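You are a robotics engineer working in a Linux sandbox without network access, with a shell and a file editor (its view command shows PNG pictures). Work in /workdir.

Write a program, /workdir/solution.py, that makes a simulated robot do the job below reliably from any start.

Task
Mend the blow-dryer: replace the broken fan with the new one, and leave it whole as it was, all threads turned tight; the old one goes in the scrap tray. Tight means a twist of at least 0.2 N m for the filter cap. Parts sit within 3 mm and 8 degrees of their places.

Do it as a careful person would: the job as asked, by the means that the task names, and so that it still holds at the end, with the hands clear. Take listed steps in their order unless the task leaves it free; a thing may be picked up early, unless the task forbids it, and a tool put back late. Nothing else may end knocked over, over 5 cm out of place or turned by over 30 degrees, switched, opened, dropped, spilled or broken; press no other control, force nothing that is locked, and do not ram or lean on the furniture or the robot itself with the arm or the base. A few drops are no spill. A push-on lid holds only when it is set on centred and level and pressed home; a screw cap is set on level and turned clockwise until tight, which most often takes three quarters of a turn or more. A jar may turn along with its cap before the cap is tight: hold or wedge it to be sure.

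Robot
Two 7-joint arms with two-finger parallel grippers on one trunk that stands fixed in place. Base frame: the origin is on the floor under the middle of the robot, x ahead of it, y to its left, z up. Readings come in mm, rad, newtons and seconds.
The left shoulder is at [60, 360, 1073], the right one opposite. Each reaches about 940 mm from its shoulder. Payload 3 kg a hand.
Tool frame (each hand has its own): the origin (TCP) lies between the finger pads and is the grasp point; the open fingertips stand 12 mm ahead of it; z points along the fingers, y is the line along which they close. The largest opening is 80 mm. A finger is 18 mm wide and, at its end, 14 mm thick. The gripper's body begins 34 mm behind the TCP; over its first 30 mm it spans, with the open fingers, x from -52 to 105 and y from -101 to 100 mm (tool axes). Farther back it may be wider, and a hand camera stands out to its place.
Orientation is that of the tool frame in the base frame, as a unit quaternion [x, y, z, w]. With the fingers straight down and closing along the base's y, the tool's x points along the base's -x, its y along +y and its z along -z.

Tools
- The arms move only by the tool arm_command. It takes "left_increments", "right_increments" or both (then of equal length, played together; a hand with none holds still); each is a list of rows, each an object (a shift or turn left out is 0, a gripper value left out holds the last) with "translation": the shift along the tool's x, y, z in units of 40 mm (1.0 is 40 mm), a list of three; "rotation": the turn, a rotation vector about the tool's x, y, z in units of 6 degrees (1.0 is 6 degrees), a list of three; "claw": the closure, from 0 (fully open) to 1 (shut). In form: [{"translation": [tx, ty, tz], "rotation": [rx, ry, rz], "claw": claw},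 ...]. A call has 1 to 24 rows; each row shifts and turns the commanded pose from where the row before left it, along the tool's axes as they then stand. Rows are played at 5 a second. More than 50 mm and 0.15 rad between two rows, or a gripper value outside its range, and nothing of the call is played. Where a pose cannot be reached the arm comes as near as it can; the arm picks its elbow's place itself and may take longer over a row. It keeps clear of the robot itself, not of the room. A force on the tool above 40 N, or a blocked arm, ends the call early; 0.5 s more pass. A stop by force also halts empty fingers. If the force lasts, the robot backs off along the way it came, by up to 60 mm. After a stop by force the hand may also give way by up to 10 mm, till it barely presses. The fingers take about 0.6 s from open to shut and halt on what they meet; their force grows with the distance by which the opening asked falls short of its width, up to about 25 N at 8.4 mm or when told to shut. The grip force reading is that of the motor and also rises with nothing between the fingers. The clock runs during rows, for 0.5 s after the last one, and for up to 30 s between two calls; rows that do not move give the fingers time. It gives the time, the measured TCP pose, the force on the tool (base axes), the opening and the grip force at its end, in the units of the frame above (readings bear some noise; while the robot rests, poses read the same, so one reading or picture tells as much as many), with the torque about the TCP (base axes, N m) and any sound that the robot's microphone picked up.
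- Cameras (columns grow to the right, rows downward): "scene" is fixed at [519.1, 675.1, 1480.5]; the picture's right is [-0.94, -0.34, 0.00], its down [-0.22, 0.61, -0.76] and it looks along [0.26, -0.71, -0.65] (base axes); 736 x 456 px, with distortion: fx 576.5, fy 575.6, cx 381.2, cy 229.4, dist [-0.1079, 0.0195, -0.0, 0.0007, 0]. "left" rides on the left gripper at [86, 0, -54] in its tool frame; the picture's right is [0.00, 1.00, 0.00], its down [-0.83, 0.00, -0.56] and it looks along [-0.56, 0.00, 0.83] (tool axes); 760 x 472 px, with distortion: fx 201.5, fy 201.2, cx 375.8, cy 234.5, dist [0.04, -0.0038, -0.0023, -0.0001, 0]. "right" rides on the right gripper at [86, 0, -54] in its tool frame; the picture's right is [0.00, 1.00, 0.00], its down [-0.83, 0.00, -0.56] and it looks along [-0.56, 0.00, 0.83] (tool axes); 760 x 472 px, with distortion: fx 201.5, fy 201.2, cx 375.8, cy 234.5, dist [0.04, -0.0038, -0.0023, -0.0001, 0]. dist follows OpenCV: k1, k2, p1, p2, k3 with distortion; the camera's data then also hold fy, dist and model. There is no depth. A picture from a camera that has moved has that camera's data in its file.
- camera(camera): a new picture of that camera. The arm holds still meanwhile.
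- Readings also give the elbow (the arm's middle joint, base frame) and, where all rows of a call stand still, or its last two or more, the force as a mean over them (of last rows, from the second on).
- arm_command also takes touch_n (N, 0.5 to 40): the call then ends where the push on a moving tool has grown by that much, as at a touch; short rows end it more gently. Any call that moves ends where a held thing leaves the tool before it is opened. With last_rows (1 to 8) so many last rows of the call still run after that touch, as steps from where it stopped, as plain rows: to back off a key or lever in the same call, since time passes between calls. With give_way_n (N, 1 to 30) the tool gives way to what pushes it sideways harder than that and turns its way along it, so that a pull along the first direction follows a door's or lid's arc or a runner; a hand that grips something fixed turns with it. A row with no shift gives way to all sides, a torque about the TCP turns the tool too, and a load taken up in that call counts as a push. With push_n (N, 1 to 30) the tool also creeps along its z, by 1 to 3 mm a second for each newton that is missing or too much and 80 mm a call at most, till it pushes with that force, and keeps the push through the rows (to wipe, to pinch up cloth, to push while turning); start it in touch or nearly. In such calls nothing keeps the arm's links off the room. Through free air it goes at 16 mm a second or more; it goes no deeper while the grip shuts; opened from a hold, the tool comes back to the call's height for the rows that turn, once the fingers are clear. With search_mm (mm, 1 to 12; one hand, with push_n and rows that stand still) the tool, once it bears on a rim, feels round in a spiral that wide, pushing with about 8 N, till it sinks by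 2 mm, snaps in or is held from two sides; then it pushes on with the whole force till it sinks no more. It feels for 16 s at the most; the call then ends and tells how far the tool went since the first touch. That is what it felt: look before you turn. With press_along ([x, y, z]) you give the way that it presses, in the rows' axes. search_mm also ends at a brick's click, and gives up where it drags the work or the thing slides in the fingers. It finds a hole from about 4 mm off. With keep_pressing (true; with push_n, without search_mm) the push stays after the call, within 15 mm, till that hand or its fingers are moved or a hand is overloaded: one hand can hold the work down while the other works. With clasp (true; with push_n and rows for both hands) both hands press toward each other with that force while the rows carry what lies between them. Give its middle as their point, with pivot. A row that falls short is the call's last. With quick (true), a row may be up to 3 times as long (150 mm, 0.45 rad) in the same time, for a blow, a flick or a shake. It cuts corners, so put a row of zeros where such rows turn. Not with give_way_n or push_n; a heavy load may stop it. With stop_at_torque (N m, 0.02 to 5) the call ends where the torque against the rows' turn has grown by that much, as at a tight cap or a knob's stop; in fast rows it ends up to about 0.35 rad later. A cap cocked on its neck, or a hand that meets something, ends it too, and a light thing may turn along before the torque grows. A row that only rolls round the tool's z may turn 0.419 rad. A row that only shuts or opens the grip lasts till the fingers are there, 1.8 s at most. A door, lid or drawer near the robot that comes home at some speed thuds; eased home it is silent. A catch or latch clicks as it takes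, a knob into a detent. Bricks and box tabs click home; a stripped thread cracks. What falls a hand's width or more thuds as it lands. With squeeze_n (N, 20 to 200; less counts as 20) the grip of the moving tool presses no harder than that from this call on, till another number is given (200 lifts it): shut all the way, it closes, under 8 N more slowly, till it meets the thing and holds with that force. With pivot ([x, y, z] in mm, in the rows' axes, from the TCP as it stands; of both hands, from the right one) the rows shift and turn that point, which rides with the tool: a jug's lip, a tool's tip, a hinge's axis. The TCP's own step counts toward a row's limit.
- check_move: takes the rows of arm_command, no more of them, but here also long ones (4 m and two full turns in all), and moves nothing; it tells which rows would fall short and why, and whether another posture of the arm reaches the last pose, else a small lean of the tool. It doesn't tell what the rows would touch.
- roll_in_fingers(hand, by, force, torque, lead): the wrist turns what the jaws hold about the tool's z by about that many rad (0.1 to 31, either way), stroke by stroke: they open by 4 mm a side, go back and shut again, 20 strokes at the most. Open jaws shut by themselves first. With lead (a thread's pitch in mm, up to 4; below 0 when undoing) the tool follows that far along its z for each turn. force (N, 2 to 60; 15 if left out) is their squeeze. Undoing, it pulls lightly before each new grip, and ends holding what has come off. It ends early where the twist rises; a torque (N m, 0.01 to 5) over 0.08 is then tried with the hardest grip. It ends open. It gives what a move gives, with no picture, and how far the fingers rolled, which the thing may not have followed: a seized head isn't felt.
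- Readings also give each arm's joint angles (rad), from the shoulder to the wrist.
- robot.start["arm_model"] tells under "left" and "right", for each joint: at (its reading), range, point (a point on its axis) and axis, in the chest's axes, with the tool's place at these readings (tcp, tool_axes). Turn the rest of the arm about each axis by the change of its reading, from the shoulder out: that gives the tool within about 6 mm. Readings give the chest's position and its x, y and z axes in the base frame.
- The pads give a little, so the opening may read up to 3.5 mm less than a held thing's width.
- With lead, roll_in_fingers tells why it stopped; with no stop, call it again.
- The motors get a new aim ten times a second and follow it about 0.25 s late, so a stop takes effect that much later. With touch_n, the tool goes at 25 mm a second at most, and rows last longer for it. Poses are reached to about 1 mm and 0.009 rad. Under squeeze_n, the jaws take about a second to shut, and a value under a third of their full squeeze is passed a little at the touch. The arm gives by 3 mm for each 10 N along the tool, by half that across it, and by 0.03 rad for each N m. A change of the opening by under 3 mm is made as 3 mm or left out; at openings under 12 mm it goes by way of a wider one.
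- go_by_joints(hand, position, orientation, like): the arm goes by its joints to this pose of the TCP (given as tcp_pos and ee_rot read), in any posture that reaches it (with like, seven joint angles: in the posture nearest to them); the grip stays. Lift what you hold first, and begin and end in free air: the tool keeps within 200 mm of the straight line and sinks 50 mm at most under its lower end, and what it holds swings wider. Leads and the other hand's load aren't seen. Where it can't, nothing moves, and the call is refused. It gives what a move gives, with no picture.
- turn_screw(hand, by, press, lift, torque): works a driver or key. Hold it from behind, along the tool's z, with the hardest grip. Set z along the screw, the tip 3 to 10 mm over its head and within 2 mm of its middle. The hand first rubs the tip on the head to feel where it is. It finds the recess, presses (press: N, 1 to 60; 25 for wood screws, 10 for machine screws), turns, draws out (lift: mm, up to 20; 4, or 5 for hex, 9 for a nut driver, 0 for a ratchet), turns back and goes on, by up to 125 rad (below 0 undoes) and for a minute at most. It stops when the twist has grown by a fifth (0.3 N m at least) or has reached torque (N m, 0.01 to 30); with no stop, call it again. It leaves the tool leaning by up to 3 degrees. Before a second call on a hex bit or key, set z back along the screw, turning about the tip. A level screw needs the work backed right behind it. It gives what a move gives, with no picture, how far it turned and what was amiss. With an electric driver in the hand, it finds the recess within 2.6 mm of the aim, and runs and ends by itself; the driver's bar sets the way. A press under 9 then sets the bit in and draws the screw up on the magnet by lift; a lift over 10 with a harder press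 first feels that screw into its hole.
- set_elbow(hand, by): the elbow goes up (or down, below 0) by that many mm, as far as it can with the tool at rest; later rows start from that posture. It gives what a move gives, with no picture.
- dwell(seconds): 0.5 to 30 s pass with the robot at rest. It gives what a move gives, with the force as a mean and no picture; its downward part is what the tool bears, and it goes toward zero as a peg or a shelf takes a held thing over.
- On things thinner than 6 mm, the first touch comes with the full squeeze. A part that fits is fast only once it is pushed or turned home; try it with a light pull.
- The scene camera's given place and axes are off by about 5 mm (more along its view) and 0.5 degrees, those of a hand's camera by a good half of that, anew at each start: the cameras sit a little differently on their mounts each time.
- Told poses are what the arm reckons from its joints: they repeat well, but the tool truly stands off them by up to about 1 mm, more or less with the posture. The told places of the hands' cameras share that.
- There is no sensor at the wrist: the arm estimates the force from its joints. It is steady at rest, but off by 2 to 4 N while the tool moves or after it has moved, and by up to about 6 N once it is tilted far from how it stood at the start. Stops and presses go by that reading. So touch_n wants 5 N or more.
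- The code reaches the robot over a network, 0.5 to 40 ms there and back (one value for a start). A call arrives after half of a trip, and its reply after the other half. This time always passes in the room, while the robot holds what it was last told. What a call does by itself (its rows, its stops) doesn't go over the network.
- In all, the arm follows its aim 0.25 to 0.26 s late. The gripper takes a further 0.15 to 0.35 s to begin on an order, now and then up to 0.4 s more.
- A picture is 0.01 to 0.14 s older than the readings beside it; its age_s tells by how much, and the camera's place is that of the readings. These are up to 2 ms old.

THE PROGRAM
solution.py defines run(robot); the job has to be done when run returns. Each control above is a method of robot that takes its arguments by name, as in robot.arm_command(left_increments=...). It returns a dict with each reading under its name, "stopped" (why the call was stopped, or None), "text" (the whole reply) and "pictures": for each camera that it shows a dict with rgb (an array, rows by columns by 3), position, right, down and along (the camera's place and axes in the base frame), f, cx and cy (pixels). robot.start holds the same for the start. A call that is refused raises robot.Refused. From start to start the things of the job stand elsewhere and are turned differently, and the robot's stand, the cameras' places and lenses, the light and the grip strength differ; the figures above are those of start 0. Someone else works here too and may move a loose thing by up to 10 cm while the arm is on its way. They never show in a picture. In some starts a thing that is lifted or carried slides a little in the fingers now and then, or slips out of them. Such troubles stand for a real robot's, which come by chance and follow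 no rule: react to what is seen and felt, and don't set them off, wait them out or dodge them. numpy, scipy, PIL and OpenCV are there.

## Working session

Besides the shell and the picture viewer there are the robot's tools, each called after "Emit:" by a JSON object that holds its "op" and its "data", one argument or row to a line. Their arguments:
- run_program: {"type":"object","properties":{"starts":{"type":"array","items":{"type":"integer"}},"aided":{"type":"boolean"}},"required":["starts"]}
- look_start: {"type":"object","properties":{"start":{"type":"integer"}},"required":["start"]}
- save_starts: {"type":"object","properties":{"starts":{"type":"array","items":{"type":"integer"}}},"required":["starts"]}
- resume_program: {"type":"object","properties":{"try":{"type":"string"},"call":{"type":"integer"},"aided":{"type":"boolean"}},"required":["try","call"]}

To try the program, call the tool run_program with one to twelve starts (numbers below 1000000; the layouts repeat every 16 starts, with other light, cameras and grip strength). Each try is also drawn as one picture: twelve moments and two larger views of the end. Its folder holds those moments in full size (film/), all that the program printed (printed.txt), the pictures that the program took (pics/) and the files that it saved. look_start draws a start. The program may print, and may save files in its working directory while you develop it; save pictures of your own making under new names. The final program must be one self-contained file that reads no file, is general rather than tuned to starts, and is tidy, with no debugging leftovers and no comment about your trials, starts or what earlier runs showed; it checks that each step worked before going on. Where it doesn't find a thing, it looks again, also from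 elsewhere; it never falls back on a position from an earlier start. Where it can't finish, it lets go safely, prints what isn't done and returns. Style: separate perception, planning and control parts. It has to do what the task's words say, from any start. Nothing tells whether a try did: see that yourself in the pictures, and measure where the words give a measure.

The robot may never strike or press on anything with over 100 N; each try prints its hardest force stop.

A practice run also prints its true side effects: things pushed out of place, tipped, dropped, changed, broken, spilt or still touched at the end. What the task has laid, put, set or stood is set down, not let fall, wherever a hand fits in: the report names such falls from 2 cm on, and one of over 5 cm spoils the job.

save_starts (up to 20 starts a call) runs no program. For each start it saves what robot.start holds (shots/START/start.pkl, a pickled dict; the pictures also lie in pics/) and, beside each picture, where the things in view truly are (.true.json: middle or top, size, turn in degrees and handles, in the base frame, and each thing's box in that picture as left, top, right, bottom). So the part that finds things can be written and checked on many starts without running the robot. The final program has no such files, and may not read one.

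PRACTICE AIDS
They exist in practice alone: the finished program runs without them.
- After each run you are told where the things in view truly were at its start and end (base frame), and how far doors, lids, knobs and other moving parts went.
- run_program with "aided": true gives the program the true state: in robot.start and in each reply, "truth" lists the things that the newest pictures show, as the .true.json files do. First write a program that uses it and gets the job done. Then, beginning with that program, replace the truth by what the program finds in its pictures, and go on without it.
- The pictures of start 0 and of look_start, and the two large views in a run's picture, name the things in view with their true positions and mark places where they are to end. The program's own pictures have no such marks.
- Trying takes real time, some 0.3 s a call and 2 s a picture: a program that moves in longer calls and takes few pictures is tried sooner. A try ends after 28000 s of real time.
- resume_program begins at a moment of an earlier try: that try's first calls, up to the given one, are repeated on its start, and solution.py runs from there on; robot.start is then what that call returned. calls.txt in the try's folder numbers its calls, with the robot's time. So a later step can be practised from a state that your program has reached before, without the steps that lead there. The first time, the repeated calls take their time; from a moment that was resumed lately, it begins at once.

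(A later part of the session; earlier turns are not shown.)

```bash
cd /workdir && sed -n 1,620p solution.py
```

```text
"""Replace the broken fan of a blow-dryer that stands nose-down in its stand.

Filter cap and lint basket come off and wait on the mat, the old fan goes in the scrap tray, the new
one is pressed on, and basket and cap go back. Lengths are in mm, in the base frame unless stated.
"""
import itertools
from collections import Counter
from dataclasses import dataclass, field, replace
from functools import cached_property

import cv2
import numpy as np
from scipy import ndimage, optimize
from scipy.spatial.transform import Rotation

UP = np.array([0.0, 0.0, 1.0])


@dataclass(frozen=True)
class Part:
    """A round part. Heights count from its foot, the seat's from the bench."""
    name: str
    radius: float
    height: float
    seat: float
    grip_width: float
    tips_above_foot: float

    def middle_height(self, tilt):
        """How high its middle is when it touches the bench at a tilt."""
        a = np.radians(tilt)
        return self.radius * abs(np.sin(a)) + self.height / 2 * abs(np.cos(a))


CAP = Part("filter cap", 29.5, 52.0, 118.0, 58.5, 25.0)
BASKET = Part("lint basket", 23.0, 38.5, 124.0, 45.4, 16.5)
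OLD_FAN = Part("broken fan", 19.5, 24.0, 131.0, 13.0, 13.5)
NEW_FAN = Part("new fan", 19.5, 24.0, 131.0, 13.0, 13.5)

THREAD_PITCH, THREAD_LENGTH = 3.0, 6.0
HANDLE_TOP, MOTOR_TOP, SHAFT_TIP = 105.0, 130.0, 146.0
TRAY_HALF, TRAY_RIM, TRAY_FLOOR = 50.0, 26.0, 4.0
LOW_CLUTTER = 42.0
FULL_OPENING = 80.0


class Trouble(Exception):
    """A step could not be done."""


def unit(v):
    return v / np.linalg.norm(v, axis=-1, keepdims=True)


def turn(axis, degrees):
    return Rotation.from_euler(axis, degrees, degrees=True).as_matrix()


def heading(degrees):
    a = np.radians(degrees)
    return np.stack([np.cos(a), np.sin(a), np.zeros_like(a)], -1)


def attitude(yaw, lean=0.0):
    """Fingers down with the camera behind them as seen along yaw; lean tips the fingers forward."""
    return turn("z", yaw) @ np.diag([-1.0, 1.0, -1.0]) @ turn("y", -lean)


def at_height(point, z):
    return np.array([point[0], point[1], z], float)


def lattice(*axes):
    return np.stack(np.meshgrid(*axes, indexing="ij"), -1).reshape(-1, len(axes))


@dataclass(frozen=True)
class Plane:
    point: np.ndarray
    normal: np.ndarray

    def distance(self, points):
        return (points - self.point) @ self.normal


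@dataclass(frozen=True)
class Lie:
    """How a part rests: its middle, how far its top is tilted from upright, and toward which heading."""
    middle: np.ndarray
    tilt: float = 0.0
    yaw: float = 0.0

    @property
    def axes(self):
        return turn("z", self.yaw) @ turn("y", self.tilt)

    def foot(self, part):
        return self.middle - part.height / 2 * self.axes[:, 2]


@dataclass
class Scene:
    """What is known of the bench. Places are those of a thing's foot."""
    axis: np.ndarray
    handle: float
    target: np.ndarray = None
    tray: np.ndarray = None
    tray_yaw: float = 0.0
    backdrop: Plane = None
    mat: np.ndarray = None
    bare_spots: np.ndarray = None
    clutter: np.ndarray = None
    low_clutter: np.ndarray = None
    first_views: list = None
    lying: dict = field(default_factory=dict)
    turned: Counter = field(default_factory=Counter)
    fitted: list = field(default_factory=lambda: [OLD_FAN, BASKET, CAP])

    @property
    def bench(self):
        return self.axis[2]

    @property
    def dryer_height(self):
        return max([SHAFT_TIP] + [part.seat + part.height for part in self.fitted])

    def seat(self, part):
        return self.axis + part.seat * UP

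    def inside_mat(self, points):
        """How far points lie inside the mat's border; below zero they are outside."""
        middles = (self.mat + np.roll(self.mat, 1, axis=0)) / 2
        inward = unit(self.mat.mean(0) - middles)
        return (points[..., :2] @ inward.T - (middles * inward).sum(1)).min(-1)

    def in_tray(self, foot):
        return np.abs((foot - self.tray) @ turn("z", self.tray_yaw))[:2].max() < TRAY_HALF - 10

    def has_room(self, feet, part):
        """Where a part could stand: before the sheet and beside the dryer's stand."""
        return ((self.backdrop.distance(feet) > 0.7 * part.radius)
                & (np.linalg.norm((feet - self.axis)[..., :2], axis=-1) > 28 + part.radius))


# ---------------------------------------------------------------------------------------------
# Perception
# ---------------------------------------------------------------------------------------------

@dataclass(frozen=True)
class Mount:
    """A hand camera's place and axes in the tool frame, and the gains that take out its colour cast."""
    place: np.ndarray
    axes: np.ndarray
    gains: np.ndarray


class View:
    """A hand camera's picture, with the pose and opening of the hand that took it."""

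    def __init__(self, picture, tcp, tool, gap, mount=None):
        told_axes = Rotation.from_matrix([picture["right"], picture["down"], picture["along"]]).as_matrix()
        self.mount = mount or Mount((np.array(picture["position"]) - tcp) @ tool, told_axes @ tool, np.ones(3))
        self.rgb = np.ascontiguousarray(picture["rgb"] * self.mount.gains, np.float32)
        self.tcp, self.tool, self.gap = tcp, tool, gap
        self.focal = np.array([picture["f"], picture.get("fy", picture["f"])])
        self.centre = np.array([picture["cx"], picture["cy"]])
        self.dist = np.array(picture.get("dist", np.zeros(5)), float)

    @property
    def origin(self):
        return self.tcp + self.tool @ self.mount.place

    @cached_property
    def tones(self):
        """Lightness, blue against yellow, and red against green."""
        mix = np.array([[1 / 3, 1 / 3, 1 / 3], [-0.5, -0.5, 1], [1, -1, 0]], np.float32)
        return cv2.GaussianBlur(self.rgb, (0, 0), 0.7) @ mix.T

    @cached_property
    def colours(self):
        """Lightness against the whole picture's, and the logarithms of blue over red and green over both."""
        smooth = cv2.GaussianBlur(self.rgb, (0, 0), 1.0)
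        red, green, blue = np.moveaxis(np.log(smooth + 4), -1, 0)
        return np.dstack([smooth.mean(-1) / self.brightness, blue - red, green - (red + blue) / 2])

    @cached_property
    def brightness(self):
        return float(np.median(self.rgb[::8, ::8]))

    def project(self, points):
        local = (points - self.origin) @ (self.tool @ self.mount.axes.T)
        depth = np.maximum(local[..., 2], 1e-3)
        x, y = np.clip(local[..., 0] / depth, -3, 3), np.clip(local[..., 1] / depth, -3, 3)
        k1, k2, p1, p2, k3 = self.dist
        r2 = np.minimum(x * x + y * y, 6.0)
        gain = 1 + r2 * (k1 + r2 * (k2 + r2 * k3))
        bent = [x * gain + 2 * p1 * x * y + p2 * (r2 + 2 * x * x), y * gain + 2 * p2 * x * y + p1 * (r2 + 2 * y * y)]
        return np.stack(bent, -1) * self.focal + self.centre

    def scale_at(self, point):
        """Pixels to the millimetre."""
        return self.focal[0] / np.linalg.norm(point - self.origin)

    def colours_at(self, points):
        return np.moveaxis(sample(self.colours, self.project(points)), -1, 0)

    def sees(self, points, balls=()):
        """Which points lie in the picture and are hidden neither by this hand nor by a (centre, radius) ball."""
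        pixels = self.project(points)
        height, width = self.rgb.shape[:2]
        seen = ((pixels > 1) & (pixels < (width - 2, height - 2))).all(-1)
        lens, local = self.mount.place, (points - self.tcp) @ self.tool
        ray = local - lens
        for x in (10.0, 0.0, -10.0):
            share = (x - lens[0]) / np.minimum(ray[..., 0], -1e-6)
            side, z = np.abs(lens[1] + share * ray[..., 1]) - self.gap / 2, lens[2] + share * ray[..., 2]
            finger = (z < 13.5) & (side > -1.5 + np.clip(-12 - z, 0, 8)) & (side < 16 + np.clip(-4 - z, 0, 14))
            seen &= (share > 1) | ~(finger | (z < -26))
        length = np.linalg.norm(ray, axis=-1)
        for centre, radius in balls:
            to_ball = (centre - self.origin) @ self.tool
            along = ray @ to_ball / length
            seen &= (along > length) | (to_ball @ to_ball - along ** 2 > radius ** 2)
        return seen


def sample(image, pixels):
    flat = pixels.reshape(-1, 2).astype(np.float32)
    padded = np.pad(flat, ((0, -len(flat) % 1024), (0, 0))).reshape(-1, 1024, 2)
    values = cv2.remap(image, padded, None, cv2.INTER_LINEAR, borderMode=cv2.BORDER_REPLICATE)
    return values.reshape(-1, *image.shape[2:])[:len(flat)].reshape(pixels.shape[:-1] + image.shape[2:])


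LIGHTER, DARKER, DIFFERENT = (1, 0, 0), (-1, 0, 0), (0, 0, 0)
DULLER, LESS_BLUE, LESS_RED = (-0.5, -2, 0), (0, -5, 0), (0, 0, -1)


@dataclass
class Outline:
    """Edge points, their tangents and outward directions, and how the tones change going outward."""
    points: np.ndarray
    tangents: np.ndarray
    outward: np.ndarray
    change: np.ndarray

    @staticmethod
    def join(pieces):
        return Outline(*[np.concatenate([getattr(piece, name) for piece in pieces])
                         for name in ("points", "tangents", "outward", "change")])

    @staticmethod
    def line(start, end, outward, change, count=16):
        points = np.linspace(start, end, count)
        return Outline(points, np.tile(unit(points[-1] - points[0]), (count, 1)), np.tile(outward, (count, 1)),
                       np.tile(change, (count, 1)))

    @staticmethod
    def arc(radius, z, first, last, change, spacing=1.3):
        angles = np.linspace(first, last, int(np.radians(last - first) * radius / spacing) + 2)
        return Outline(radius * heading(angles) + z * UP, heading(angles + 90), heading(angles),
                       np.tile(change, (len(angles), 1)))

    def placed(self, origin, axes=np.eye(3)):
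        return Outline(origin + self.points @ axes.T, self.tangents @ axes.T, self.outward @ axes.T, self.change)

    def where(self, keep):
        return Outline(self.points[keep], self.tangents[keep], self.outward[keep], self.change[keep])


def edge_strength(view, outline, points, reach):
    """For each set of points (a shifted copy of the outline's), how well each lies on an edge, from -1 to 1."""
    here = view.project(outline.points)
    normals = unit((view.project(outline.points + 0.1 * outline.tangents) - here)[:, ::-1] * (1, -1))
    normals *= np.sign(((view.project(outline.points + 0.1 * outline.outward) - here) * normals).sum(1))[:, None]
    pixels = view.project(points)
    step = sample(view.tones, pixels + reach * normals) - sample(view.tones, pixels - reach * normals)
    step = ndimage.uniform_filter1d(step, 5, axis=-2)
    step = np.where(outline.change.any(1), (step * outline.change).sum(-1), np.linalg.norm(step, axis=-1))
    return step / (np.abs(step) + 0.25 * view.brightness)


def climb(score, start, span, finest=0.05):
    """Coarse-to-fine grid search for the parameters with the highest score; score(trials, coarseness)."""
    best, span = np.array(start, float), np.array(span, float)
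    ticks = np.linspace(-1, 1, 13)
    while True:
        trials = best + lattice(*[ticks * s if s else [0.0] for s in span])
        spacing = span * (ticks[1] - ticks[0])
        values = score(trials, spacing.max())
        best = trials[np.argmax(values)]
        if spacing.max() <= finest:
            return best, float(values.max())
        span, ticks = spacing * 1.2, np.linspace(-1, 1, 5)


PAD_SHIFT = np.array([0.5, 0.0, -2.0])


def pad_outline(gap):
    """The dark finger pads as the hand's own camera sees them, in the tool frame."""
    pieces = []
    for side in (1.0, -1.0):
        inner, root, outer = side * (gap / 2 + np.array([1.5, 8.1, 8.93]))
        pieces += [Outline.line((9, inner, 11), (9, root, 11), (0, 0, 1), LIGHTER, 12),
                   Outline.line((9, outer, 9.5), (9, outer, -1), (0, side, 0), LIGHTER),
                   Outline.line((6, root, -3.23), (-7, root, -3.23), (0, side, 0), LIGHTER),
                   Outline.line((-9, inner, -3.23), (-9, root - side, -3.23), (-1, 0, 0), LIGHTER, 12)]
    return Outline.join(pieces).placed(PAD_SHIFT)


def calibrated_mount(view):
    """Where the camera truly sits, from where it sees the hand's open pads, and its cast, from the white body."""
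    outline = pad_outline(view.gap).placed(view.tcp, view.tool)

    def score(shifts, coarseness):
        points = outline.points - (shifts @ view.tool.T)[:, None]
        return edge_strength(view, outline, points, max(0.8, 1.2 * coarseness)).mean(1)

    shift, quality = climb(score, np.zeros(3), (10, 10, 10))
    third = view.rgb.shape[1] // 3
    white = np.median(view.rgb[-40:-8, third:-third], axis=(0, 1))
    return Mount(view.mount.place + shift, view.mount.axes, white.mean() / white) if quality > 0.25 else None


# Edges of things round their z axis: kind, radius, height or heights over the foot, and the change going outward.
CAP_EDGES = [("top", 28.8, 49.8, LIGHTER), ("sides", 28.9, (6, 44), LIGHTER), ("bottom", 29.0, 0.0, LIGHTER)]
BASKET_CONTOUR = [("top", 22.3, 38.0, LESS_BLUE), ("sides", 22.6, (4, 34), LESS_BLUE), ("bottom", 23.0, 0.0, LESS_BLUE)]
BASKET_ON_MAT = [("far", 22.3, 38.0, DULLER), ("near", 22.0, 37.5, DULLER)]
BASKET_TOP = [("far", 22.3, 38.0, DIFFERENT), ("far", 20.0, 37.7, LIGHTER), ("near", 22.4, 36.3, DARKER),
              ("near", 19.5, 36.5, LIGHTER), ("sides", 22.3, (10, 32), DIFFERENT)]
BASKET_SEATED = BASKET_TOP + [("near", 23.2, 7.5, DARKER)]
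BASKET_HELD = BASKET_TOP + [("near", 23.0, -0.3, LIGHTER)]
FAN_EDGES = [("far", 6.9, 22.5, DARKER), ("near", 7.1, 22.5, DARKER), ("near", 20.0, 0.5, DARKER)]
OLD_FAN_ON_MAT = FAN_EDGES[:2] + [("near", 19.0, 1.0, DIFFERENT)]
FAN_HELD = [("near", 20.0, 0.25, DARKER), ("near", 18.6, 1.3, LIGHTER), ("sides", 6.6, (12, 21), DARKER)]
MOTOR_EDGES = [("far", 11.2, 0.0, DARKER), ("near", 11.1, 0.0, DARKER),
               ("far", 2.5, 13.9, DARKER), ("near", 2.5, 13.9, DARKER)]
TRAY_EDGES = [("square", 49.0, (1.0, 25.0), LESS_RED)]


def shape_outline(shape, eye, sparse=1.0):
    """The edges of a shape as seen from a point, both in the shape's own frame."""
    toward, distance = np.degrees(np.arctan2(eye[1], eye[0])), np.hypot(eye[0], eye[1])
    pieces = []
    for kind, radius, z, change in shape:
        half = np.degrees(np.arccos(min(radius / max(distance, 1e-6), 0.9)))
        spacing = sparse * radius ** 0.5 / 4
        if kind in ("top", "bottom"):
            kind = "far" if (eye[2] > z) == (kind == "top") else "near"
        if kind == "near":
            pieces.append(Outline.arc(radius, z, toward - half, toward + half, change, spacing))
        elif kind == "far":
            pieces.append(Outline.arc(radius, z, toward + half, toward + 360 - half, change, spacing))
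        elif kind == "square":
            for out in heading(np.arange(0, 360, 90)):
                middle = radius * out + z[0 if eye @ out > radius else 1] * UP
                along = 0.8 * radius * np.cross(UP, out)
                pieces.append(Outline.line(middle - along, middle + along, out, change, 30))
        elif distance > 1.3 * radius:
            for out in heading(toward + np.array([half, -half])):
                start, end = (radius * out + height * UP for height in z)
                pieces.append(Outline.line(start, end, out, change, int(20 / sparse)))
    return Outline.join(pieces)


def visible_outline(view, shape, foot, axes=np.eye(3)):
    outline = shape_outline(shape, (view.origin - foot) @ axes).placed(foot, axes)
    return outline.where(view.sees(outline.points))


def fit_shape(views, shape, foot, span, axes=np.eye(3)):
    """The place of a shape near a guess, and how well its edges match there."""
    for span in (np.array(span, float), np.minimum(span, 0.8)):
        pairs = [(view, visible_outline(view, shape, foot, axes)) for view in views]
        pairs = [(view, outline) for view, outline in pairs if len(outline.points) > 15]
        if not pairs:
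            return foot, 0.0

        def score(shifts, coarseness):
            return np.mean([edge_strength(view, outline, outline.points + shifts[:, None],
                                          max(0.8, 0.6 * coarseness * view.scale_at(foot))).mean(1)
                            for view, outline in pairs], axis=0)

        shift, quality = climb(score, np.zeros(3), span)
        foot = foot + shift
    return foot, quality


def ramp(values, low, high):
    return np.clip((values - low) / (high - low), 0, 1)


def blueness(light, blue, green):
    return ramp(blue, 0.35, 0.6) * ramp(light, 0.9, 0.7)


def darkness(light, blue, green):
    return ramp(light, 0.55, 0.35) * ramp(np.abs(blue), 0.5, 0.3)


def redness(light, blue, green):
    return ramp(-blue, 0.2, 0.35) * ramp(-green, 0.07, 0.14)


def yellowness(light, blue, green):
    return ramp(-blue, 0.3, 0.7) * ramp(green, 0.08, 0.25)


def vividness(light, blue, green):
    return ramp(np.hypot(blue / 2, 2 * green), 0.3, 0.45)


def average_seen(views, points, measure, balls=(), least=1):
    """The mean of a colour measure over the views that see each point; nan where too few do."""
    seen = np.array([view.sees(points, balls) for view in views])
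    values = np.array([measure(*view.colours_at(points)) for view in views])
    return np.where(seen.sum(0) >= least, (values * seen).sum(0) / np.maximum(seen.sum(0), 1), np.nan)


def find_dryer(views):
    """The foot of the axis of a blue barrel under a dark cap, or None."""
    def match(view, feet):
        toward = np.degrees(np.arctan2(*(view.origin - feet)[:, 1::-1].T))
        facing = 30 * heading(toward[:, None] + (-38, 0, 38))
        barrel = feet[:, None] + np.hstack([facing + z * UP for z in (92, 110)])
        cap = feet[:, None] + np.hstack([facing + z * UP for z in (126, 144, 162)] + [170 * UP - facing / 2])
        seen = view.sees(feet + 100 * UP)
        return seen * blueness(*view.colours_at(barrel)).mean(1) * darkness(*view.colours_at(cap)).mean(1)

    feet = lattice(np.arange(400, 950, 7.0), np.arange(-500, 501, 7.0), np.arange(660, 821, 10.0))
    facing_sides = [feet + 30 * unit((view.origin - feet) * (1, 1, 0)) + 100 * UP for view in views]
    feet = feet[sum(blueness(*view.colours_at(side)) > 0.5 for view, side in zip(views, facing_sides)) >= 2]
    if not len(feet):
        return None
    scores = np.sort([match(view, feet) for view in views], axis=0)[-2:].prod(0)
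    if scores.max() < 0.25:
        return None
    foot, quality = fit_shape(views, CAP_EDGES, feet[np.argmax(scores)] + CAP.seat * UP, (12, 12, 12))
    return foot - CAP.seat * UP if quality > 0.2 else None


def find_handle(views, axis):
    """The heading of the dark handle with its yellow label, or None."""
    headings = np.arange(0, 360, 0.5)
    body = dryer_balls(Scene(axis, 0.0))[:BODY_BALLS]

    def along(distances, measure):
        points = axis + HANDLE_TOP * UP + heading(headings)[:, None] * np.array(distances)[:, None]
        return np.nan_to_num(average_seen(views, points, measure, body)).mean(1)

    score = along(np.arange(64, 92, 3), yellowness) * along((44, 50, 106, 114, 122), darkness)
    score = ndimage.gaussian_filter1d(score, 4, mode="wrap")
    return float(headings[np.argmax(score)]) if score.max() > 0.15 else None


BODY_BALLS = 7


def dryer_balls(scene):
    """Balls that cover the dryer, for telling what it hides: first the body, then the handle and its fork."""
    along = heading(scene.handle)
    return ([(scene.axis + z * UP, 37.0) for z in np.linspace(5, scene.dryer_height - 22, BODY_BALLS)]
            + [(scene.axis + u * along + 90 * UP, 21.0) for u in range(45, 126, 16)]
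            + [(scene.axis + 91 * along + z * UP, 27.0) for z in (10, 35, 60, 80)])


class Floor:
    """A square grid on the bench round the dryer."""

    def __init__(self, axis, spacing=2.0):
        self.spacing = spacing
        xs, ys = np.arange(-280, 201, spacing), np.arange(-380, 381, spacing)
        self.points = axis + lattice(xs, ys, [0.0]).reshape(len(xs), len(ys), 3)


def find_tray(views, scene):
    """The middle of the red square tray's foot and its yaw, or None."""
    floor = Floor(scene.axis)
    red = average_seen(views, floor.points + 0.7 * TRAY_RIM * UP, redness, dryer_balls(scene))
    evidence = np.nan_to_num(2 * red - 1).astype(np.float32)
    offsets = lattice(np.arange(-45, 46), np.arange(-45, 46), [0]) * floor.spacing
    best = (0.5, None, None)
    for yaw in range(-45, 45, 2):
        out = np.abs(offsets @ turn("z", yaw)).max(1).reshape(91, 91) - TRAY_HALF
        inside, around = out < 0, (out > 0) & (out < 14)
        kernel = (inside / inside.sum() - around / around.sum()).astype(np.float32) / 2
        match = cv2.filter2D(evidence, -1, kernel, borderType=cv2.BORDER_CONSTANT)
        if match.max() > best[0]:
            best = (match.max(), floor.points.reshape(-1, 3)[np.argmax(match)], float(yaw))
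    _, foot, yaw = best
    return None if foot is None else (fit_shape(views, TRAY_EDGES, foot, (9, 9, 0), turn("z", yaw))[0], yaw)


def find_mat(views, scene):
    """The corners of the grey mat that the dryer stands on, and the spots of it that are bare."""
    floor = Floor(scene.axis)
    balls = dryer_balls(scene)

    def greyness(light, blue, green):
        return ramp(blue, 0.08, 0.03) * ramp(blue, -0.33, -0.24) * ramp(np.abs(green), 0.1, 0.06) * (light > 0.4)

    def roughness(light, blue, green):
        light = np.log(light + 0.05)
        return np.abs(cv2.GaussianBlur(light, (0, 0), 0.8) - cv2.GaussianBlur(light, (0, 0), 3.0))

    grey = np.nan_to_num(average_seen(views, floor.points, greyness, balls)) > 0.6
    grey = ndimage.binary_opening(grey & (scene.backdrop.distance(floor.points) > 4), np.ones((5, 5)))
    labels, _ = ndimage.label(grey)
    close = labels[grey & (np.linalg.norm(floor.points - scene.axis, axis=-1) < 110)]
    if not close.size:
        return None
    mat = labels == np.bincount(close).argmax()
    corners = cv2.boxPoints(cv2.minAreaRect(floor.points[mat][:, :2].astype(np.float32)))
    bare = mat & (np.nan_to_num(average_seen(views, floor.points, roughness, balls), nan=1) < 0.04)
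    room = ndimage.distance_transform_edt(ndimage.binary_closing(bare)) * floor.spacing
    return corners, floor.points[::5, ::5][room[::5, ::5] > CAP.radius + 6]


def find_backdrop(views, scene):
    """The leaning sheet behind the dryer: the plane on which the views agree best, or None."""
    balls = dryer_balls(scene)
    ys, zs = np.arange(-170, 191, 4.0), np.arange(8, 130, 3.0)
    y, z = np.meshgrid(ys, zs, indexing="ij")

    def sheet(foot, slope, skew):
        return scene.axis + np.stack([foot + slope * z + skew * y, y, z], -1)

    def agreement(foot, slope, skew, blur):
        points = sheet(foot, slope, skew)
        details, seen = [], np.array([view.sees(points, balls) for view in views])
        for view in views:
            light = np.log(view.colours_at(points)[0] + 0.2)
            details.append(cv2.GaussianBlur(light, (0, 0), blur) - cv2.GaussianBlur(light, (0, 0), 4 * blur))
        details = np.clip(details, -0.2, 0.2) * seen
        own = (details ** 2).sum(0)
        return (details.sum(0) ** 2 - own).sum() / max((own * (seen.sum(0) - 1)).sum(), 1e-6)

    start = max(lattice(np.arange(70, 260, 9.0), (0.3, 0.5, 0.7, 0.9), (0.0,)), key=lambda p: agreement(*p, 1.5))
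    best = optimize.minimize(lambda p: -agreement(*p, 0.7), start, method="Nelder-Mead", options={
        "initial_simplex": start + np.diag([0, 5, 0.1, 0.02])[:, 1:], "xatol": 0.05, "fatol": 0.002, "maxfev": 150})
    foot, slope, skew = best.x
    return Plane(scene.axis + (foot, 0, 0), unit(np.array([-1, skew, slope]))) if -best.fun > 0.25 else None


def find_clutter(views, scene):
    """Points on the columns beside the mat that look coloured from every view, and a layer for low things."""
    ground = Floor(scene.axis, 6.0).points
    off_mat = (scene.inside_mat(ground) < -4) & (scene.backdrop.distance(ground) > 0)
    levels = np.arange(0, 170, 6.0)
    columns = ground[:, :, None] + levels[:, None] * UP
    solid = np.nan_to_num(average_seen(views, columns, vividness, dryer_balls(scene), 3))
    filled = np.cumsum(solid, axis=-1) / np.arange(1, len(levels) + 1)
    tops = (levels * ((solid > 0.85) & (filled > 0.7))).max(-1) * off_mat
    tops = np.maximum(tops, ndimage.maximum_filter(tops, 3) - 6)
    standing = (levels <= tops[..., None]) & (levels > LOW_CLUTTER) & off_mat[..., None]
    beside = (ground[..., 1] < scene.mat[:, 1].min()) | (ground[..., 1] > scene.mat[:, 1].max())
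    return columns[standing], ground[off_mat & beside] + LOW_CLUTTER * UP


@dataclass(frozen=True)
class Looks:
    """A part's edges on the bench, on the dryer and in the hand, and the colour of its top out to a radius."""
    standing: list
    seated: list
    held: list
    top_radius: float
    light: tuple
    blue: tuple
    green: tuple

    def likeness(self, light, blue, green):
        ranges = ((light, self.light, 0.1), (blue, self.blue, 0.03), (green, self.green, 0.015))
        return np.prod([ramp(value, low - soft, low) * ramp(value, high + soft, high)
                        for value, (low, high), soft in ranges], axis=0)


LOOKS = {
    CAP: Looks(CAP_EDGES, CAP_EDGES, CAP_EDGES, 24.0, (0.0, 0.55), (-0.15, 0.12), (-0.05, 0.05)),
    BASKET: Looks(BASKET_ON_MAT, BASKET_SEATED, BASKET_HELD, 17.0, (0.5, 2.0), (0.0, 0.1), (-0.03, 0.015)),
    OLD_FAN: Looks(OLD_FAN_ON_MAT, FAN_EDGES, FAN_HELD, 4.0, (0.25, 1.7), (-0.75, -0.38), (0.07, 0.17)),
    NEW_FAN: Looks(FAN_EDGES, FAN_EDGES, FAN_HELD, 4.0, (1.0, 4.0), (-0.06, 0.05), (-0.03, 0.03)),
}
# The parts that can be stood up after a fall: their contours, and the lightness that tells top from open end.
CUPS = {CAP: (CAP_EDGES, 0.17), BASKET: (BASKET_CONTOUR, 0.65)}
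# Tilts and yaws of such a part, either end up: standing, lying, and propped against something.
CUP_STANCES = ([(0, 0)] + [(90, yaw) for yaw in range(0, 180, 10)]
               + [(tilt, yaw) for tilt in (25, 45, 65) for yaw in range(0, 360, 15)])


def top_likeness(view, part, feet):
    """How much of the top of a part standing at each foot has the part's own colour."""
    looks = LOOKS[part]
    top = looks.top_radius * np.vstack([heading(np.arange(0, 360, 40)), heading(np.arange(0, 360, 90)) / 2])
    return looks.likeness(*view.colours_at(feet[..., None, :] + top + part.height * UP)).mean(-1)


def match_map(views, part, spots, balls, shape, lies):
    """How well edges and colour match a part over each of some spots close together, for each way it may lie."""
    centre, scores = spots.mean(0), np.zeros((len(views), len(lies), len(spots)))
    for view, view_scores in zip(views, scores):
        colour = top_likeness(view, part, spots) * view.sees(spots + part.height * UP, balls)
        likely = colour > 0.3
        for lie, score in zip(lies if likely.any() else (), view_scores):
            foot = centre + lie.foot(part)
            outline = shape_outline(shape, (view.origin - foot) @ lie.axes, 2.0).placed(foot, lie.axes)
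            points, reach = outline.points + (spots[likely] - centre)[:, None], max(1.0, 1.2 * view.scale_at(foot))
            score[likely] = colour[likely] * edge_strength(view, outline, points, reach).mean(1)
    return np.sort(scores, axis=0)[-3:].mean(0)


def best_lie(views, scene, part, around, radius, shape, stances, least, earlier=()):
    """Where on the bench, and at which (tilt, yaw), a part matches best; None if nowhere well enough.

    What matches as well in earlier views, taken before the part came there, does not count.
    """
    balls, best = dryer_balls(scene), None
    lies = [Lie(part.middle_height(tilt) * UP, tilt, yaw) for tilt, yaw in stances]
    tile = lattice(np.arange(-24, 25, 2.0), np.arange(-24, 25, 2.0), [0.0])
    steps = np.arange(-((radius + 25) // 50), (radius + 25) // 50 + 1) * 50
    for offset in lattice(steps, steps, [0.0]):
```

```bash
cd /workdir && sed -n 620,1130p solution.py
```

```text
    for offset in lattice(steps, steps, [0.0]):
        spots = at_height(around, scene.bench) + offset + tile
        spots = spots[(np.linalg.norm((spots - around)[:, :2], axis=1) < radius) & scene.has_room(spots, part)]
        scores = match_map(views, part, spots, balls, shape, lies) if len(spots) else np.zeros((1, 1))
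        if earlier and scores.max() > least:
            scores -= np.maximum(match_map(earlier, part, spots, balls, shape, lies), 0)
        if scores.max() > least:
            way, spot = np.unravel_index(scores.argmax(), scores.shape)
            least, best = scores.max(), replace(lies[way], middle=spots[spot] + lies[way].middle)
    if best is None:
        return None
    views = [view for view in views if view.sees(best.middle + part.height / 2 * UP, balls)]
    foot, _ = fit_shape(views, shape, best.foot(part), (2.5, 2.5, 0), best.axes)
    return replace(best, middle=best.middle + foot - best.foot(part))


def find_standing(views, scene, part, around, radius):
    """The foot of the part where it stands upright on the bench within a radius, or None."""
    lie = best_lie(views, scene, part, around, radius, LOOKS[part].standing, [(0, 0)], 0.25)
    return lie and lie.foot(part)


def find_again(view, scene, part):
    """The foot of a standing part near its known place, or None. In that very place its edges are proof enough."""
    foot = find_standing([view], scene, part, scene.lying[part], 130)
    if foot is not None:
        return foot
    foot, match = fit_shape([view], LOOKS[part].standing, scene.lying[part], (3, 3, 0))
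    return foot if match > 0.28 else None


def end_lightness(views, part, lie, end):
    """How light the top (1) or the bottom (-1) end of a lying part looks; None if no view faces it."""
    outward = end * lie.axes[:, 2]
    middle = lie.middle + part.height / 2 * outward
    face = middle + 0.6 * part.radius * heading(np.arange(0, 360, 20)) @ lie.axes.T
    seen = [view.colours_at(face)[0] for view in views if unit(view.origin - middle) @ outward > 0.25]
    return np.median(seen) if seen else None


def find_cup(views, scene, part, around, radius):
    """How a cap or basket rests on the bench within a radius, or None. Its open end is the darker one."""
    contour, in_shade = CUPS[part]
    lie = best_lie(views, scene, part, around, radius, contour, CUP_STANCES, 0.18, scene.first_views)
    if lie is None:
        return None
    top, bottom = (end_lightness(views, part, lie, end) or in_shade for end in (1, -1))
    return lie if top > bottom else Lie(lie.middle, 180 - lie.tilt, lie.yaw + 180)


def find_seated(views, scene, part):
    """The foot of the part where it sits on the dryer, home or a little above, or None."""
    foot, match = fit_shape(views, LOOKS[part].seated, scene.seat(part) + 4 * UP, (7, 7, 9))
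    return foot if match > 0.18 and max(top_likeness(view, part, foot) for view in views) > 0.5 else None


def find_motor(views, scene):
    """The middle of the bare motor's top, or None."""
    top, match = fit_shape(views, MOTOR_EDGES, scene.axis + MOTOR_TOP * UP, (6, 6, 4))
    return top if match > 0.33 else None


def find_held(view, part, foot):
    """The foot of an upright held part in the tool frame, or None. One picture does not tell a fan's height."""
    span = (6, 6, 0 if part == NEW_FAN else 8)
    foot, match = fit_shape([view], LOOKS[part].held, view.tcp + view.tool @ foot, span)
    return (foot - view.tcp) @ view.tool if match > 0.2 else None


def describe_bench(views, scene):
    """Fill in the scene round a dryer whose axis is known. Returns the name of the first thing not found."""
    scene.first_views = views
    scene.handle = find_handle(views, scene.axis)
    if scene.handle is None:
        return "the handle"
    tray = find_tray(views, scene)
    if tray is None:
        return "the scrap tray"
    scene.tray, scene.tray_yaw = tray
    scene.backdrop = find_backdrop(views, scene)
    if scene.backdrop is None:
        return "the leaflet"
    mat = find_mat(views, scene)
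    if mat is None:
        return "the mat"
    scene.mat, scene.bare_spots = mat
    scene.clutter, scene.low_clutter = find_clutter(views, scene)
    scene.lying[NEW_FAN] = find_standing(views, scene, NEW_FAN, scene.axis, 330)
    return "the new fan" if scene.lying[NEW_FAN] is None else None


# ---------------------------------------------------------------------------------------------
# Planning
# ---------------------------------------------------------------------------------------------

SHOULDER = {"left": np.array([60.0, 360.0, 1073.0]), "right": np.array([60.0, -360.0, 1073.0])}
OUTWARD = {"left": 1, "right": -1}
YAW_RANGE = {"left": (-200, 70), "right": (-70, 200)}
AMPLE_ROOM = 16.0
# Over the bench: here a hand passes over everything, even with a part that has slid down in its fingers.
PASSING_HEIGHT = 230.0
BODY_ROUNDING, WRIST_RADIUS = 10.0, 70.0
MOST_LEAN = {CAP: 0, BASKET: 15}
TIPPING_LEANS, LEAST_TIP, ASTRIDE = range(-55, 36, 10), 65, 8.0
# The gripper's body, its camera and the forearm's end, as corners in the tool frame.
BODY_BOXES = [
    [(-18, -101, -112), (18, 101, -34)],
    [(-28, -65, -112), (28, 65, -38)],
    [(-52, -16, -84), (-22, 16, -40)],
    [(70, -16, -82), (106, 16, -42)],
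    [(22, -8, -100), (72, 8, -58)],
    [(-48, -48, -260), (48, 48, -102)],
]


@dataclass(frozen=True)
class Pose:
    point: np.ndarray
    yaw: float = 0.0
    lean: float = 0.0

    @property
    def axes(self):
        return attitude(self.yaw, self.lean)

    def shifted(self, by):
        return Pose(self.point + by, self.yaw, self.lean)

    def lifted_to(self, z):
        return Pose(at_height(self.point, z), self.yaw, self.lean)

    def is_like(self, other):
        turned = np.hypot(self.yaw - other.yaw, self.lean - other.lean)
        return turned < 15 and np.linalg.norm(self.point - other.point) < 8


def steps_between(start, goal, step, turn_step):
    """The poses after start, up to goal, at most a step in mm and a turn in degrees apart."""
    shift, yaw, lean = goal.point - start.point, goal.yaw - start.yaw, goal.lean - start.lean
    count = max(1, int(np.ceil(max(np.linalg.norm(shift) / step, np.hypot(yaw, lean) / turn_step))))
    return [Pose(start.point + share * shift, start.yaw + share * yaw, start.lean + share * lean)
            for share in np.arange(1, count + 1) / count]


def spare_reach(side, pose):
    """How much farther the arm could stretch at this pose."""
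    fingers = pose.axes[:, 2]
    to_wrist = pose.point - 207 * fingers - SHOULDER[side]
    along = to_wrist @ fingers
    return 719 - np.hypot(np.linalg.norm(to_wrist - along * fingers) - 88, along)


def wrist_middle(side, pose):
    fingers, back = pose.axes[:, 2], at_height(SHOULDER[side] - pose.point, 0)
    return pose.point - 207 * fingers + 88 * unit(back - (back @ fingers) * fingers)


def within_reach(side, pose, spare=12.0):
    """The pose, drawn back toward the shoulder as far as the arm needs."""
    back = unit(at_height(SHOULDER[side] - pose.point, 0))
    while spare_reach(side, pose) < spare:
        pose = pose.shifted(4 * back)
    return pose


def hand_boxes(opening):
    h = opening / 2
    fingers = [[(-9, h, -8), (9, h + 14, 12)], [(-9, -h - 14, -8), (9, -h, 12)],
               [(-11, h, -34), (11, h + 27, -8)], [(-11, -h - 27, -34), (11, -h, -8)]]
    return np.array(BODY_BOXES + fingers, np.float32)


def box_points(low, high, spacing=6.0):
    grid = lattice(*[np.linspace(a, b, int((b - a) / spacing) + 2) for a, b in zip(low, high)])
    return grid[((grid == low) | (grid == high)).any(1)]


def post_points(foot, radius, height):
    ring = radius * heading(np.arange(0, 360, 340 / radius))
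    side = [ring + z * UP for z in np.linspace(0, height, int(height / 6) + 2)]
    return foot + np.vstack(side + [ring / 2 + height * UP, [height * UP]])


def hand_points(pose, opening):
    return pose.point + np.vstack([box_points(*box, 12.0) for box in hand_boxes(opening)]) @ pose.axes.T


class Obstacles:
    """Points on everything that a hand has to keep off, above a level bench."""

    def __init__(self, bench, clouds):
        self.bench = bench
        self.points = np.vstack(clouds).astype(np.float32)

    def near(self, places):
        middle = np.mean(places, axis=0)
        radius = 310 + np.linalg.norm(places - middle, axis=1).max()
        return Obstacles(self.bench, [self.points[np.linalg.norm(self.points - middle, axis=1) < radius]])

    def room(self, side, pose, opening):
        """How far the hand keeps off everything at a pose; below zero it is in something."""
        boxes, axes = hand_boxes(opening), pose.axes
        middle, half = boxes.mean(1), (boxes[:, 1] - boxes[:, 0]) / 2
        lowest = (middle @ axes[2] - half @ np.abs(axes[2]))[:len(BODY_BOXES)].min()
        local = ((self.points - pose.point) @ axes).astype(np.float32)
        local = local[(local[:, 2] < 12 + AMPLE_ROOM) & (np.abs(local[:, 0] - 27) < 79 + AMPLE_ROOM)]
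        rounding = BODY_ROUNDING * (np.arange(len(boxes), dtype=np.float32) < 2)
        beyond = np.abs(local[:, None] - middle) - half + rounding[:, None]
        outside, inside = np.linalg.norm(np.maximum(beyond, 0), axis=-1), np.minimum(beyond.max(-1), 0)
        nearest = (outside + inside - rounding).min(initial=AMPLE_ROOM)
        wrist = wrist_middle(side, pose).astype(np.float32)
        to_wrist = np.linalg.norm(self.points - wrist, axis=1).min(initial=wrist[2] - self.bench)
        return min(nearest, to_wrist - WRIST_RADIUS, pose.point[2] + lowest - self.bench)


def obstacles(scene, ignoring=None, extra=(), trim=0.0):
    """All that stands on the bench. The clutter's columns are an outer bound, which trim lowers."""
    along_handle = turn("z", scene.handle).T
    sheet = scene.axis + lattice([0.0], np.arange(-400, 401, 6.0), np.arange(0, 261, 6.0))
    sheet[:, 0] -= scene.backdrop.distance(sheet) / scene.backdrop.normal[0]
    clouds = [post_points(scene.axis, 36, CAP.seat), post_points(scene.axis, 28, scene.dryer_height),
              scene.axis + box_points((25, -14, 0), (136, 14, HANDLE_TOP)) @ along_handle,
              scene.axis + box_points((85, -27, 0), (97, 27, 96)) @ along_handle,
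              sheet, scene.clutter - trim * UP, *extra]
    apart = np.linalg.norm((scene.low_clutter - scene.lying.get(ignoring, scene.axis))[:, :2], axis=1)
    clouds.append(scene.low_clutter[apart > (approach_opening(ignoring) / 2 + 38 if ignoring else 0)])
    walls = box_points((-TRAY_HALF, -TRAY_HALF, 0), (TRAY_HALF, TRAY_HALF, TRAY_RIM))
    clouds.append(scene.tray + walls[np.abs(walls[:, :2]).max(1) == TRAY_HALF] @ turn("z", scene.tray_yaw).T)
    clouds += [post_points(foot, part.radius, part.height) for part, foot in scene.lying.items() if part != ignoring]
    return Obstacles(scene.bench, clouds)


def grip_height(part, lean=0.0):
    """Height of the TCP over the foot of a gripped part."""
    a = np.radians(abs(lean))
    return part.tips_above_foot + 12 * np.cos(a) + 9 * np.sin(a)


def approach_opening(part):
    return min(FULL_OPENING, part.grip_width + 20)


def yaws(side, step=10):
    return range(YAW_RANGE[side][0], YAW_RANGE[side][1] + 1, step)


def ranked(side, options, around, opening, least_room=2.0):
    """Of (pose, cost) options, the poses that are clear and in reach, best first."""
    if not options:
        return []
    around, scored = around.near([pose.point for pose, _ in options]), []
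    for pose, cost in options:
        reach = min(spare_reach(side, pose), spare_reach(side, pose.shifted(50 * UP)))
        room = around.room(side, pose, opening) if reach > 0 else -np.inf
        if room >= least_room:
            scored.append((cost - room - 0.2 * min(reach, 15), len(scored), pose))
    return [pose for *_, pose in sorted(scored)]


def sides_by_reach(point):
    """The arms, first the one that best reaches straight down on a point."""
    return sorted(SHOULDER, key=lambda side: -spare_reach(side, Pose(point)))


def grasps(scene, sides, part):
    """Lists of ways for an arm to take an upright part off the bench, from the roomiest to the tightest."""
    foot, leaning = scene.lying[part], sorted(range(-25, 41, 5), key=abs)
    passes = [((0,), 0, 6), (leaning, 0, 2), (leaning, 15, 2), (leaning, 30, 2), (leaning, 30, -4)]
    for leans, trim, least_room in passes:
        for side in sides:
            options = [(Pose(foot + grip_height(part, lean) * UP, yaw, lean), 0.2 * abs(lean) + 0.01 * abs(yaw))
                       for lean in leans for yaw in yaws(side, 5)]
            yield side, ranked(side, options, obstacles(scene, part, trim=trim), approach_opening(part), least_room)


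def fittings(scene, side, part, grip):
    """Poses that hold a part upright on its seat: the cap along its axis, the basket best turned as it was."""
    if abs(grip.lean) > MOST_LEAN.get(part, 90):
        return []
    wanted = grip.yaw - scene.turned[part] if part == BASKET else 0
    poses = [Pose(scene.seat(part) + grip_height(part, grip.lean) * UP, yaw, grip.lean)
             for yaw in sorted(yaws(side, 5), key=lambda yaw: -heading(yaw - wanted)[0])]
    return [pose for pose in poses if spare_reach(side, pose.shifted(30 * UP)) > -2]


def off_the_way(point, start, end):
    """How far a point is from the straight way between two others."""
    way = end - start
    return np.linalg.norm(point - start - way * np.clip((point - start) @ way / (way @ way), 0, 1))


def open_spots(scene, part):
    """Bare spots of the mat with their costs, best first.

    A good spot is near the dryer and well off everything else, and no part has to be carried over another.
    """
    things = obstacles(scene, ignoring=part).points[::3, :2]
    others = [scene.tray] + [foot for other, foot in scene.lying.items() if other != part]
    spots = []
    for spot in scene.bare_spots:
        gap = min(np.linalg.norm(things - spot[:2], axis=1).min(), scene.inside_mat(spot) + 4) - part.radius
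        if gap > 20:
            lane = min(min(off_the_way(spot, scene.axis, foot), off_the_way(foot, scene.axis, spot)) for foot in others)
            spots.append((spot, 0.02 * np.linalg.norm(spot - scene.axis) - 0.3 * min(gap, 65) - 0.2 * min(lane, 80)))
    return sorted(spots, key=lambda option: option[1])


def parking_places(scene, side, part, lean):
    """Poses that stand a held part on the mat."""
    options = [(Pose(spot + grip_height(part, lean) * UP, yaw, lean), cost + 0.02 * abs(yaw))
               for spot, cost in open_spots(scene, part)[:80] for yaw in (0, 40, -40)]
    return ranked(side, options, obstacles(scene, ignoring=part), approach_opening(part), least_room=6.0)


def carrying_height(scene, side, part, start, goal):
    """The least height at which a hand and the part it holds pass well clear of everything."""
    around = obstacles(scene, ignoring=part).near([start.point, goal.point])
    bulk = np.hypot(part.radius, grip_height(part)) + AMPLE_ROOM

    def is_clear(pose):
        return (np.linalg.norm(around.points - pose.point, axis=1).min(initial=np.inf) > bulk
                and around.room(side, pose, FULL_OPENING) > 12)

    heights = np.arange(max(start.point[2], goal.point[2]) + 40, scene.bench + PASSING_HEIGHT, 20)
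    clear = (z for z in heights if all(map(is_clear, steps_between(start.lifted_to(z), goal.lifted_to(z), 15, 7.5))))
    return next(clear, scene.bench + PASSING_HEIGHT)


def astride(middle, yaw, lean):
    """The pose in which the fingertips reach just past a part's middle."""
    return Pose(middle - ASTRIDE * attitude(yaw, lean)[:, 2], yaw, lean)


def carried_top(lie, grip, yaw, lean):
    """Where the top of a gripped part points once the hand has turned to another yaw and lean."""
    return attitude(yaw, lean) @ grip.axes.T @ lie.axes[:, 2]


def tipped(lie, grip, lean):
    """How many degrees nearer to upright a gripped part is once the hand is at another lean."""
    return lie.tilt - np.degrees(np.arccos(np.clip(carried_top(lie, grip, 0, lean)[2], -1, 1)))


def tips_enough(lie, grip, lean):
    """Whether a part that is let go at that lean falls on toward upright rather than back."""
    return tipped(lie, grip, lean) >= min(LEAST_TIP, lie.tilt - 15)


def grips_across(side, lie, must_tip):
    """Grips across the axis of a fallen part, with their costs."""
    options = []
    for yaw in lie.yaw + np.arange(-540, 541, 15 if lie.tilt == 180 else 180):
        for lean in TIPPING_LEANS if YAW_RANGE[side][0] <= yaw <= YAW_RANGE[side][1] else ():
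            grip = astride(lie.middle, yaw, lean)
            best = max(TIPPING_LEANS[1:-1], key=lambda other: tipped(lie, grip, other))
            if tips_enough(lie, grip, best) or not must_tip:
                options.append((grip, -0.2 * tipped(lie, grip, best) if must_tip else 0.2 * abs(lean)))
    return options


def tipping_grasps(scene, part, lie):
    """Lists of ways for an arm to take a fallen part, first those from which it can be tipped."""
    for must_tip, trim, least_room in ((True, 0, 4), (False, 0, 4), (False, 30, 0)):
        for side in sides_by_reach(lie.middle):
            around = obstacles(scene, part, trim=trim)
            yield side, ranked(side, grips_across(side, lie, must_tip), around, approach_opening(part), least_room)


def leads_on(around, part, lie, grip, pose):
    """Whether a fallen part that is let go at a pose comes to stand upright, or else can be tipped from there."""
    top = carried_top(lie, grip, pose.yaw, pose.lean)
    if top[2] > 0.7:
        return True
    tilt = 180 if top[2] < -0.7 else 90
    middle = at_height(pose.point + ASTRIDE * pose.axes[:, 2], around.bench + part.middle_height(tilt))
    after = Lie(middle, tilt, np.degrees(np.arctan2(top[1], top[0])))
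    return any(ranked(side, grips_across(side, after, True), around, FULL_OPENING, 6) for side in SHOULDER)


def tipping_places(scene, side, part, lie, grip):
    """Poses that set a fallen part on the mat: tipped toward upright or else as it is, and not set to roll off."""
    around, spots, poses = obstacles(scene, ignoring=part), open_spots(scene, part), []
    spots = spots[::len(spots) // 25 + 1]
    for leans in ([lean for lean in TIPPING_LEANS if tips_enough(lie, grip, lean)], [grip.lean]):
        options = []
        for (spot, cost), yaw, lean in itertools.product(spots, yaws(side, 20), leans):
            gain, across = tipped(lie, grip, lean), abs(carried_top(lie, grip, yaw, lean)[1])
            pose = astride(spot + part.middle_height(lie.tilt - gain) * UP, yaw, lean)
            options.append((pose, cost - 0.4 * gain + 8 * across + 0.02 * abs(yaw - grip.yaw)))
        clear = ranked(side, options, around, FULL_OPENING, least_room=6.0)
        poses += [*itertools.islice((pose for pose in clear if leads_on(around, part, lie, grip, pose)), 5), *clear[:2]]
    return poses


def holds_on_handle(scene, side):
    """Poses that rest shut fingertips on the handle, leaning away to leave room over the fan."""
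    spot = scene.axis + 55 * heading(scene.handle) + HANDLE_TOP * UP
    options = []
    for yaw, lean in itertools.product(yaws(side), (45, 52)):
        aside = abs((yaw - scene.handle) % 360 - 180)
        if aside <= 70:
            axes = attitude(yaw, lean)
            options.append((Pose(spot - axes @ (9, 0, 12), yaw, lean), 0.1 * aside + 0.1 * lean))
    around = obstacles(scene)
    around.points = around.points[np.linalg.norm(around.points - spot, axis=1) > 45]
    return ranked(side, options, around, 0.0)


def pulls(scene, side, foot, other_hand):
    """Ways to take a seated fan by its hub beside the hand that holds the dryer down."""
    around = obstacles(scene, extra=[hand_points(other_hand, 0.0), hand_points(other_hand.shifted(-30 * UP), 0.0)])
    around.points = around.points[np.linalg.norm(around.points[:, :2] - foot[:2], axis=1) > 30]
    options = [(Pose(foot + grip_height(OLD_FAN, lean) * UP, yaw, lean), 0.1 * lean + 0.01 * abs(yaw))
               for lean in (0, 8, 15, 22, 28) for yaw in yaws(side)]
    return ranked(side, options, around, approach_opening(OLD_FAN), least_room=5.0)


def tray_places(scene, side, held_lean):
    """Poses that set the old fan on the tray's floor, at most a little tilted."""
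    options = []
    for offset in lattice((-15, 0, 15), (-15, 0, 15), (0,)):
        foot = scene.tray + turn("z", scene.tray_yaw) @ offset + TRAY_FLOOR * UP
        for tilt, yaw in itertools.product((0, 7, 14), yaws(side)):
            lean = held_lean - tilt
            point = foot + (grip_height(OLD_FAN, held_lean) + OLD_FAN.radius * np.sin(np.radians(tilt))) * UP
            options.append((Pose(point, yaw, lean), 0.2 * tilt + 0.08 * np.linalg.norm(offset) + 0.03 * abs(yaw)))
    return ranked(side, options, obstacles(scene), OLD_FAN.grip_width + 10)


def tour_poses(scene, side, round_number):
    """Where an arm looks down on the bench from; later rounds look from other places."""
    outward, away = OUTWARD[side], 30 * round_number
    spots = [(-110 - away, 60 - away), (-110 + away, 190), (-15 - away, 185)]
    return [within_reach(side, Pose(scene.axis + (x, outward * y, 250))) for x, y in spots]


def inspection_poses(side, top, round_number):
    """Two poses from which the hand's camera sees the top of the dryer from different sides."""
    pair = ((-70, 0), (-105, -30), (30, -45))[round_number]
    return [within_reach(side, Pose(top + (32 + 6 * round_number) * UP, OUTWARD[side] * yaw), 2) for yaw in pair]


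def circling_poses(scene, side, spot):
    """Poses from which the hand's camera sees a spot of the bench from all round, each as low as there is room."""
    around, poses = obstacles(scene), []
    for yaw in OUTWARD[side] * np.array([60, 0, -75, -150]):
        column = [within_reach(side, Pose(at_height(spot, scene.bench + z) - 25 * heading(yaw), yaw))
                  for z in (140, 185, PASSING_HEIGHT)]
        poses.append(next((pose for pose in column if around.room(side, pose, FULL_OPENING) > 12), column[-1]))
    return poses


def peck_offsets():
    """Where to try a part that does not go in at once: on the spot, then on two rings round it."""
    return np.vstack([np.zeros(3), 1.5 * heading(np.arange(0, 360, 60)), 3.0 * heading(np.arange(0, 360, 36))])


# ---------------------------------------------------------------------------------------------
# Control
# ---------------------------------------------------------------------------------------------

PART_GONE = "left the tool"


class Lost(Trouble):
    """A part is not where it was thought to be, in the fingers or near a point."""

    def __init__(self, message, point):
        super().__init__(message)
        self.point = point


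class Missing(Trouble):
    """A part is nowhere to be found."""


class Blocked(Trouble):
    """An arm has met something in its way."""


class HemmedIn(Trouble):
    """There is no room for a hand round a part."""


class Link:
    """The robot and its newest readings."""

    def __init__(self, robot):
        self.robot = robot
        self.reading = robot.start

    def ask(self, control, **arguments):
        try:
            return getattr(self.robot, control)(**arguments)
        except self.robot.Refused as refusal:
            raise Trouble(f"{control} was refused: {refusal}") from None

    def call(self, control, **arguments):
        """Use a control that moves the robot, and keep its readings."""
        self.reading = self.ask(control, **arguments)
        return self.reading

    def heard(self, sound):
        return any(line.startswith("heard") and sound in line for line in self.reading["text"].splitlines())


class Hand:
    """One arm with its gripper and camera."""

    def __init__(self, link, side):
        self.link, self.side = link, side
```

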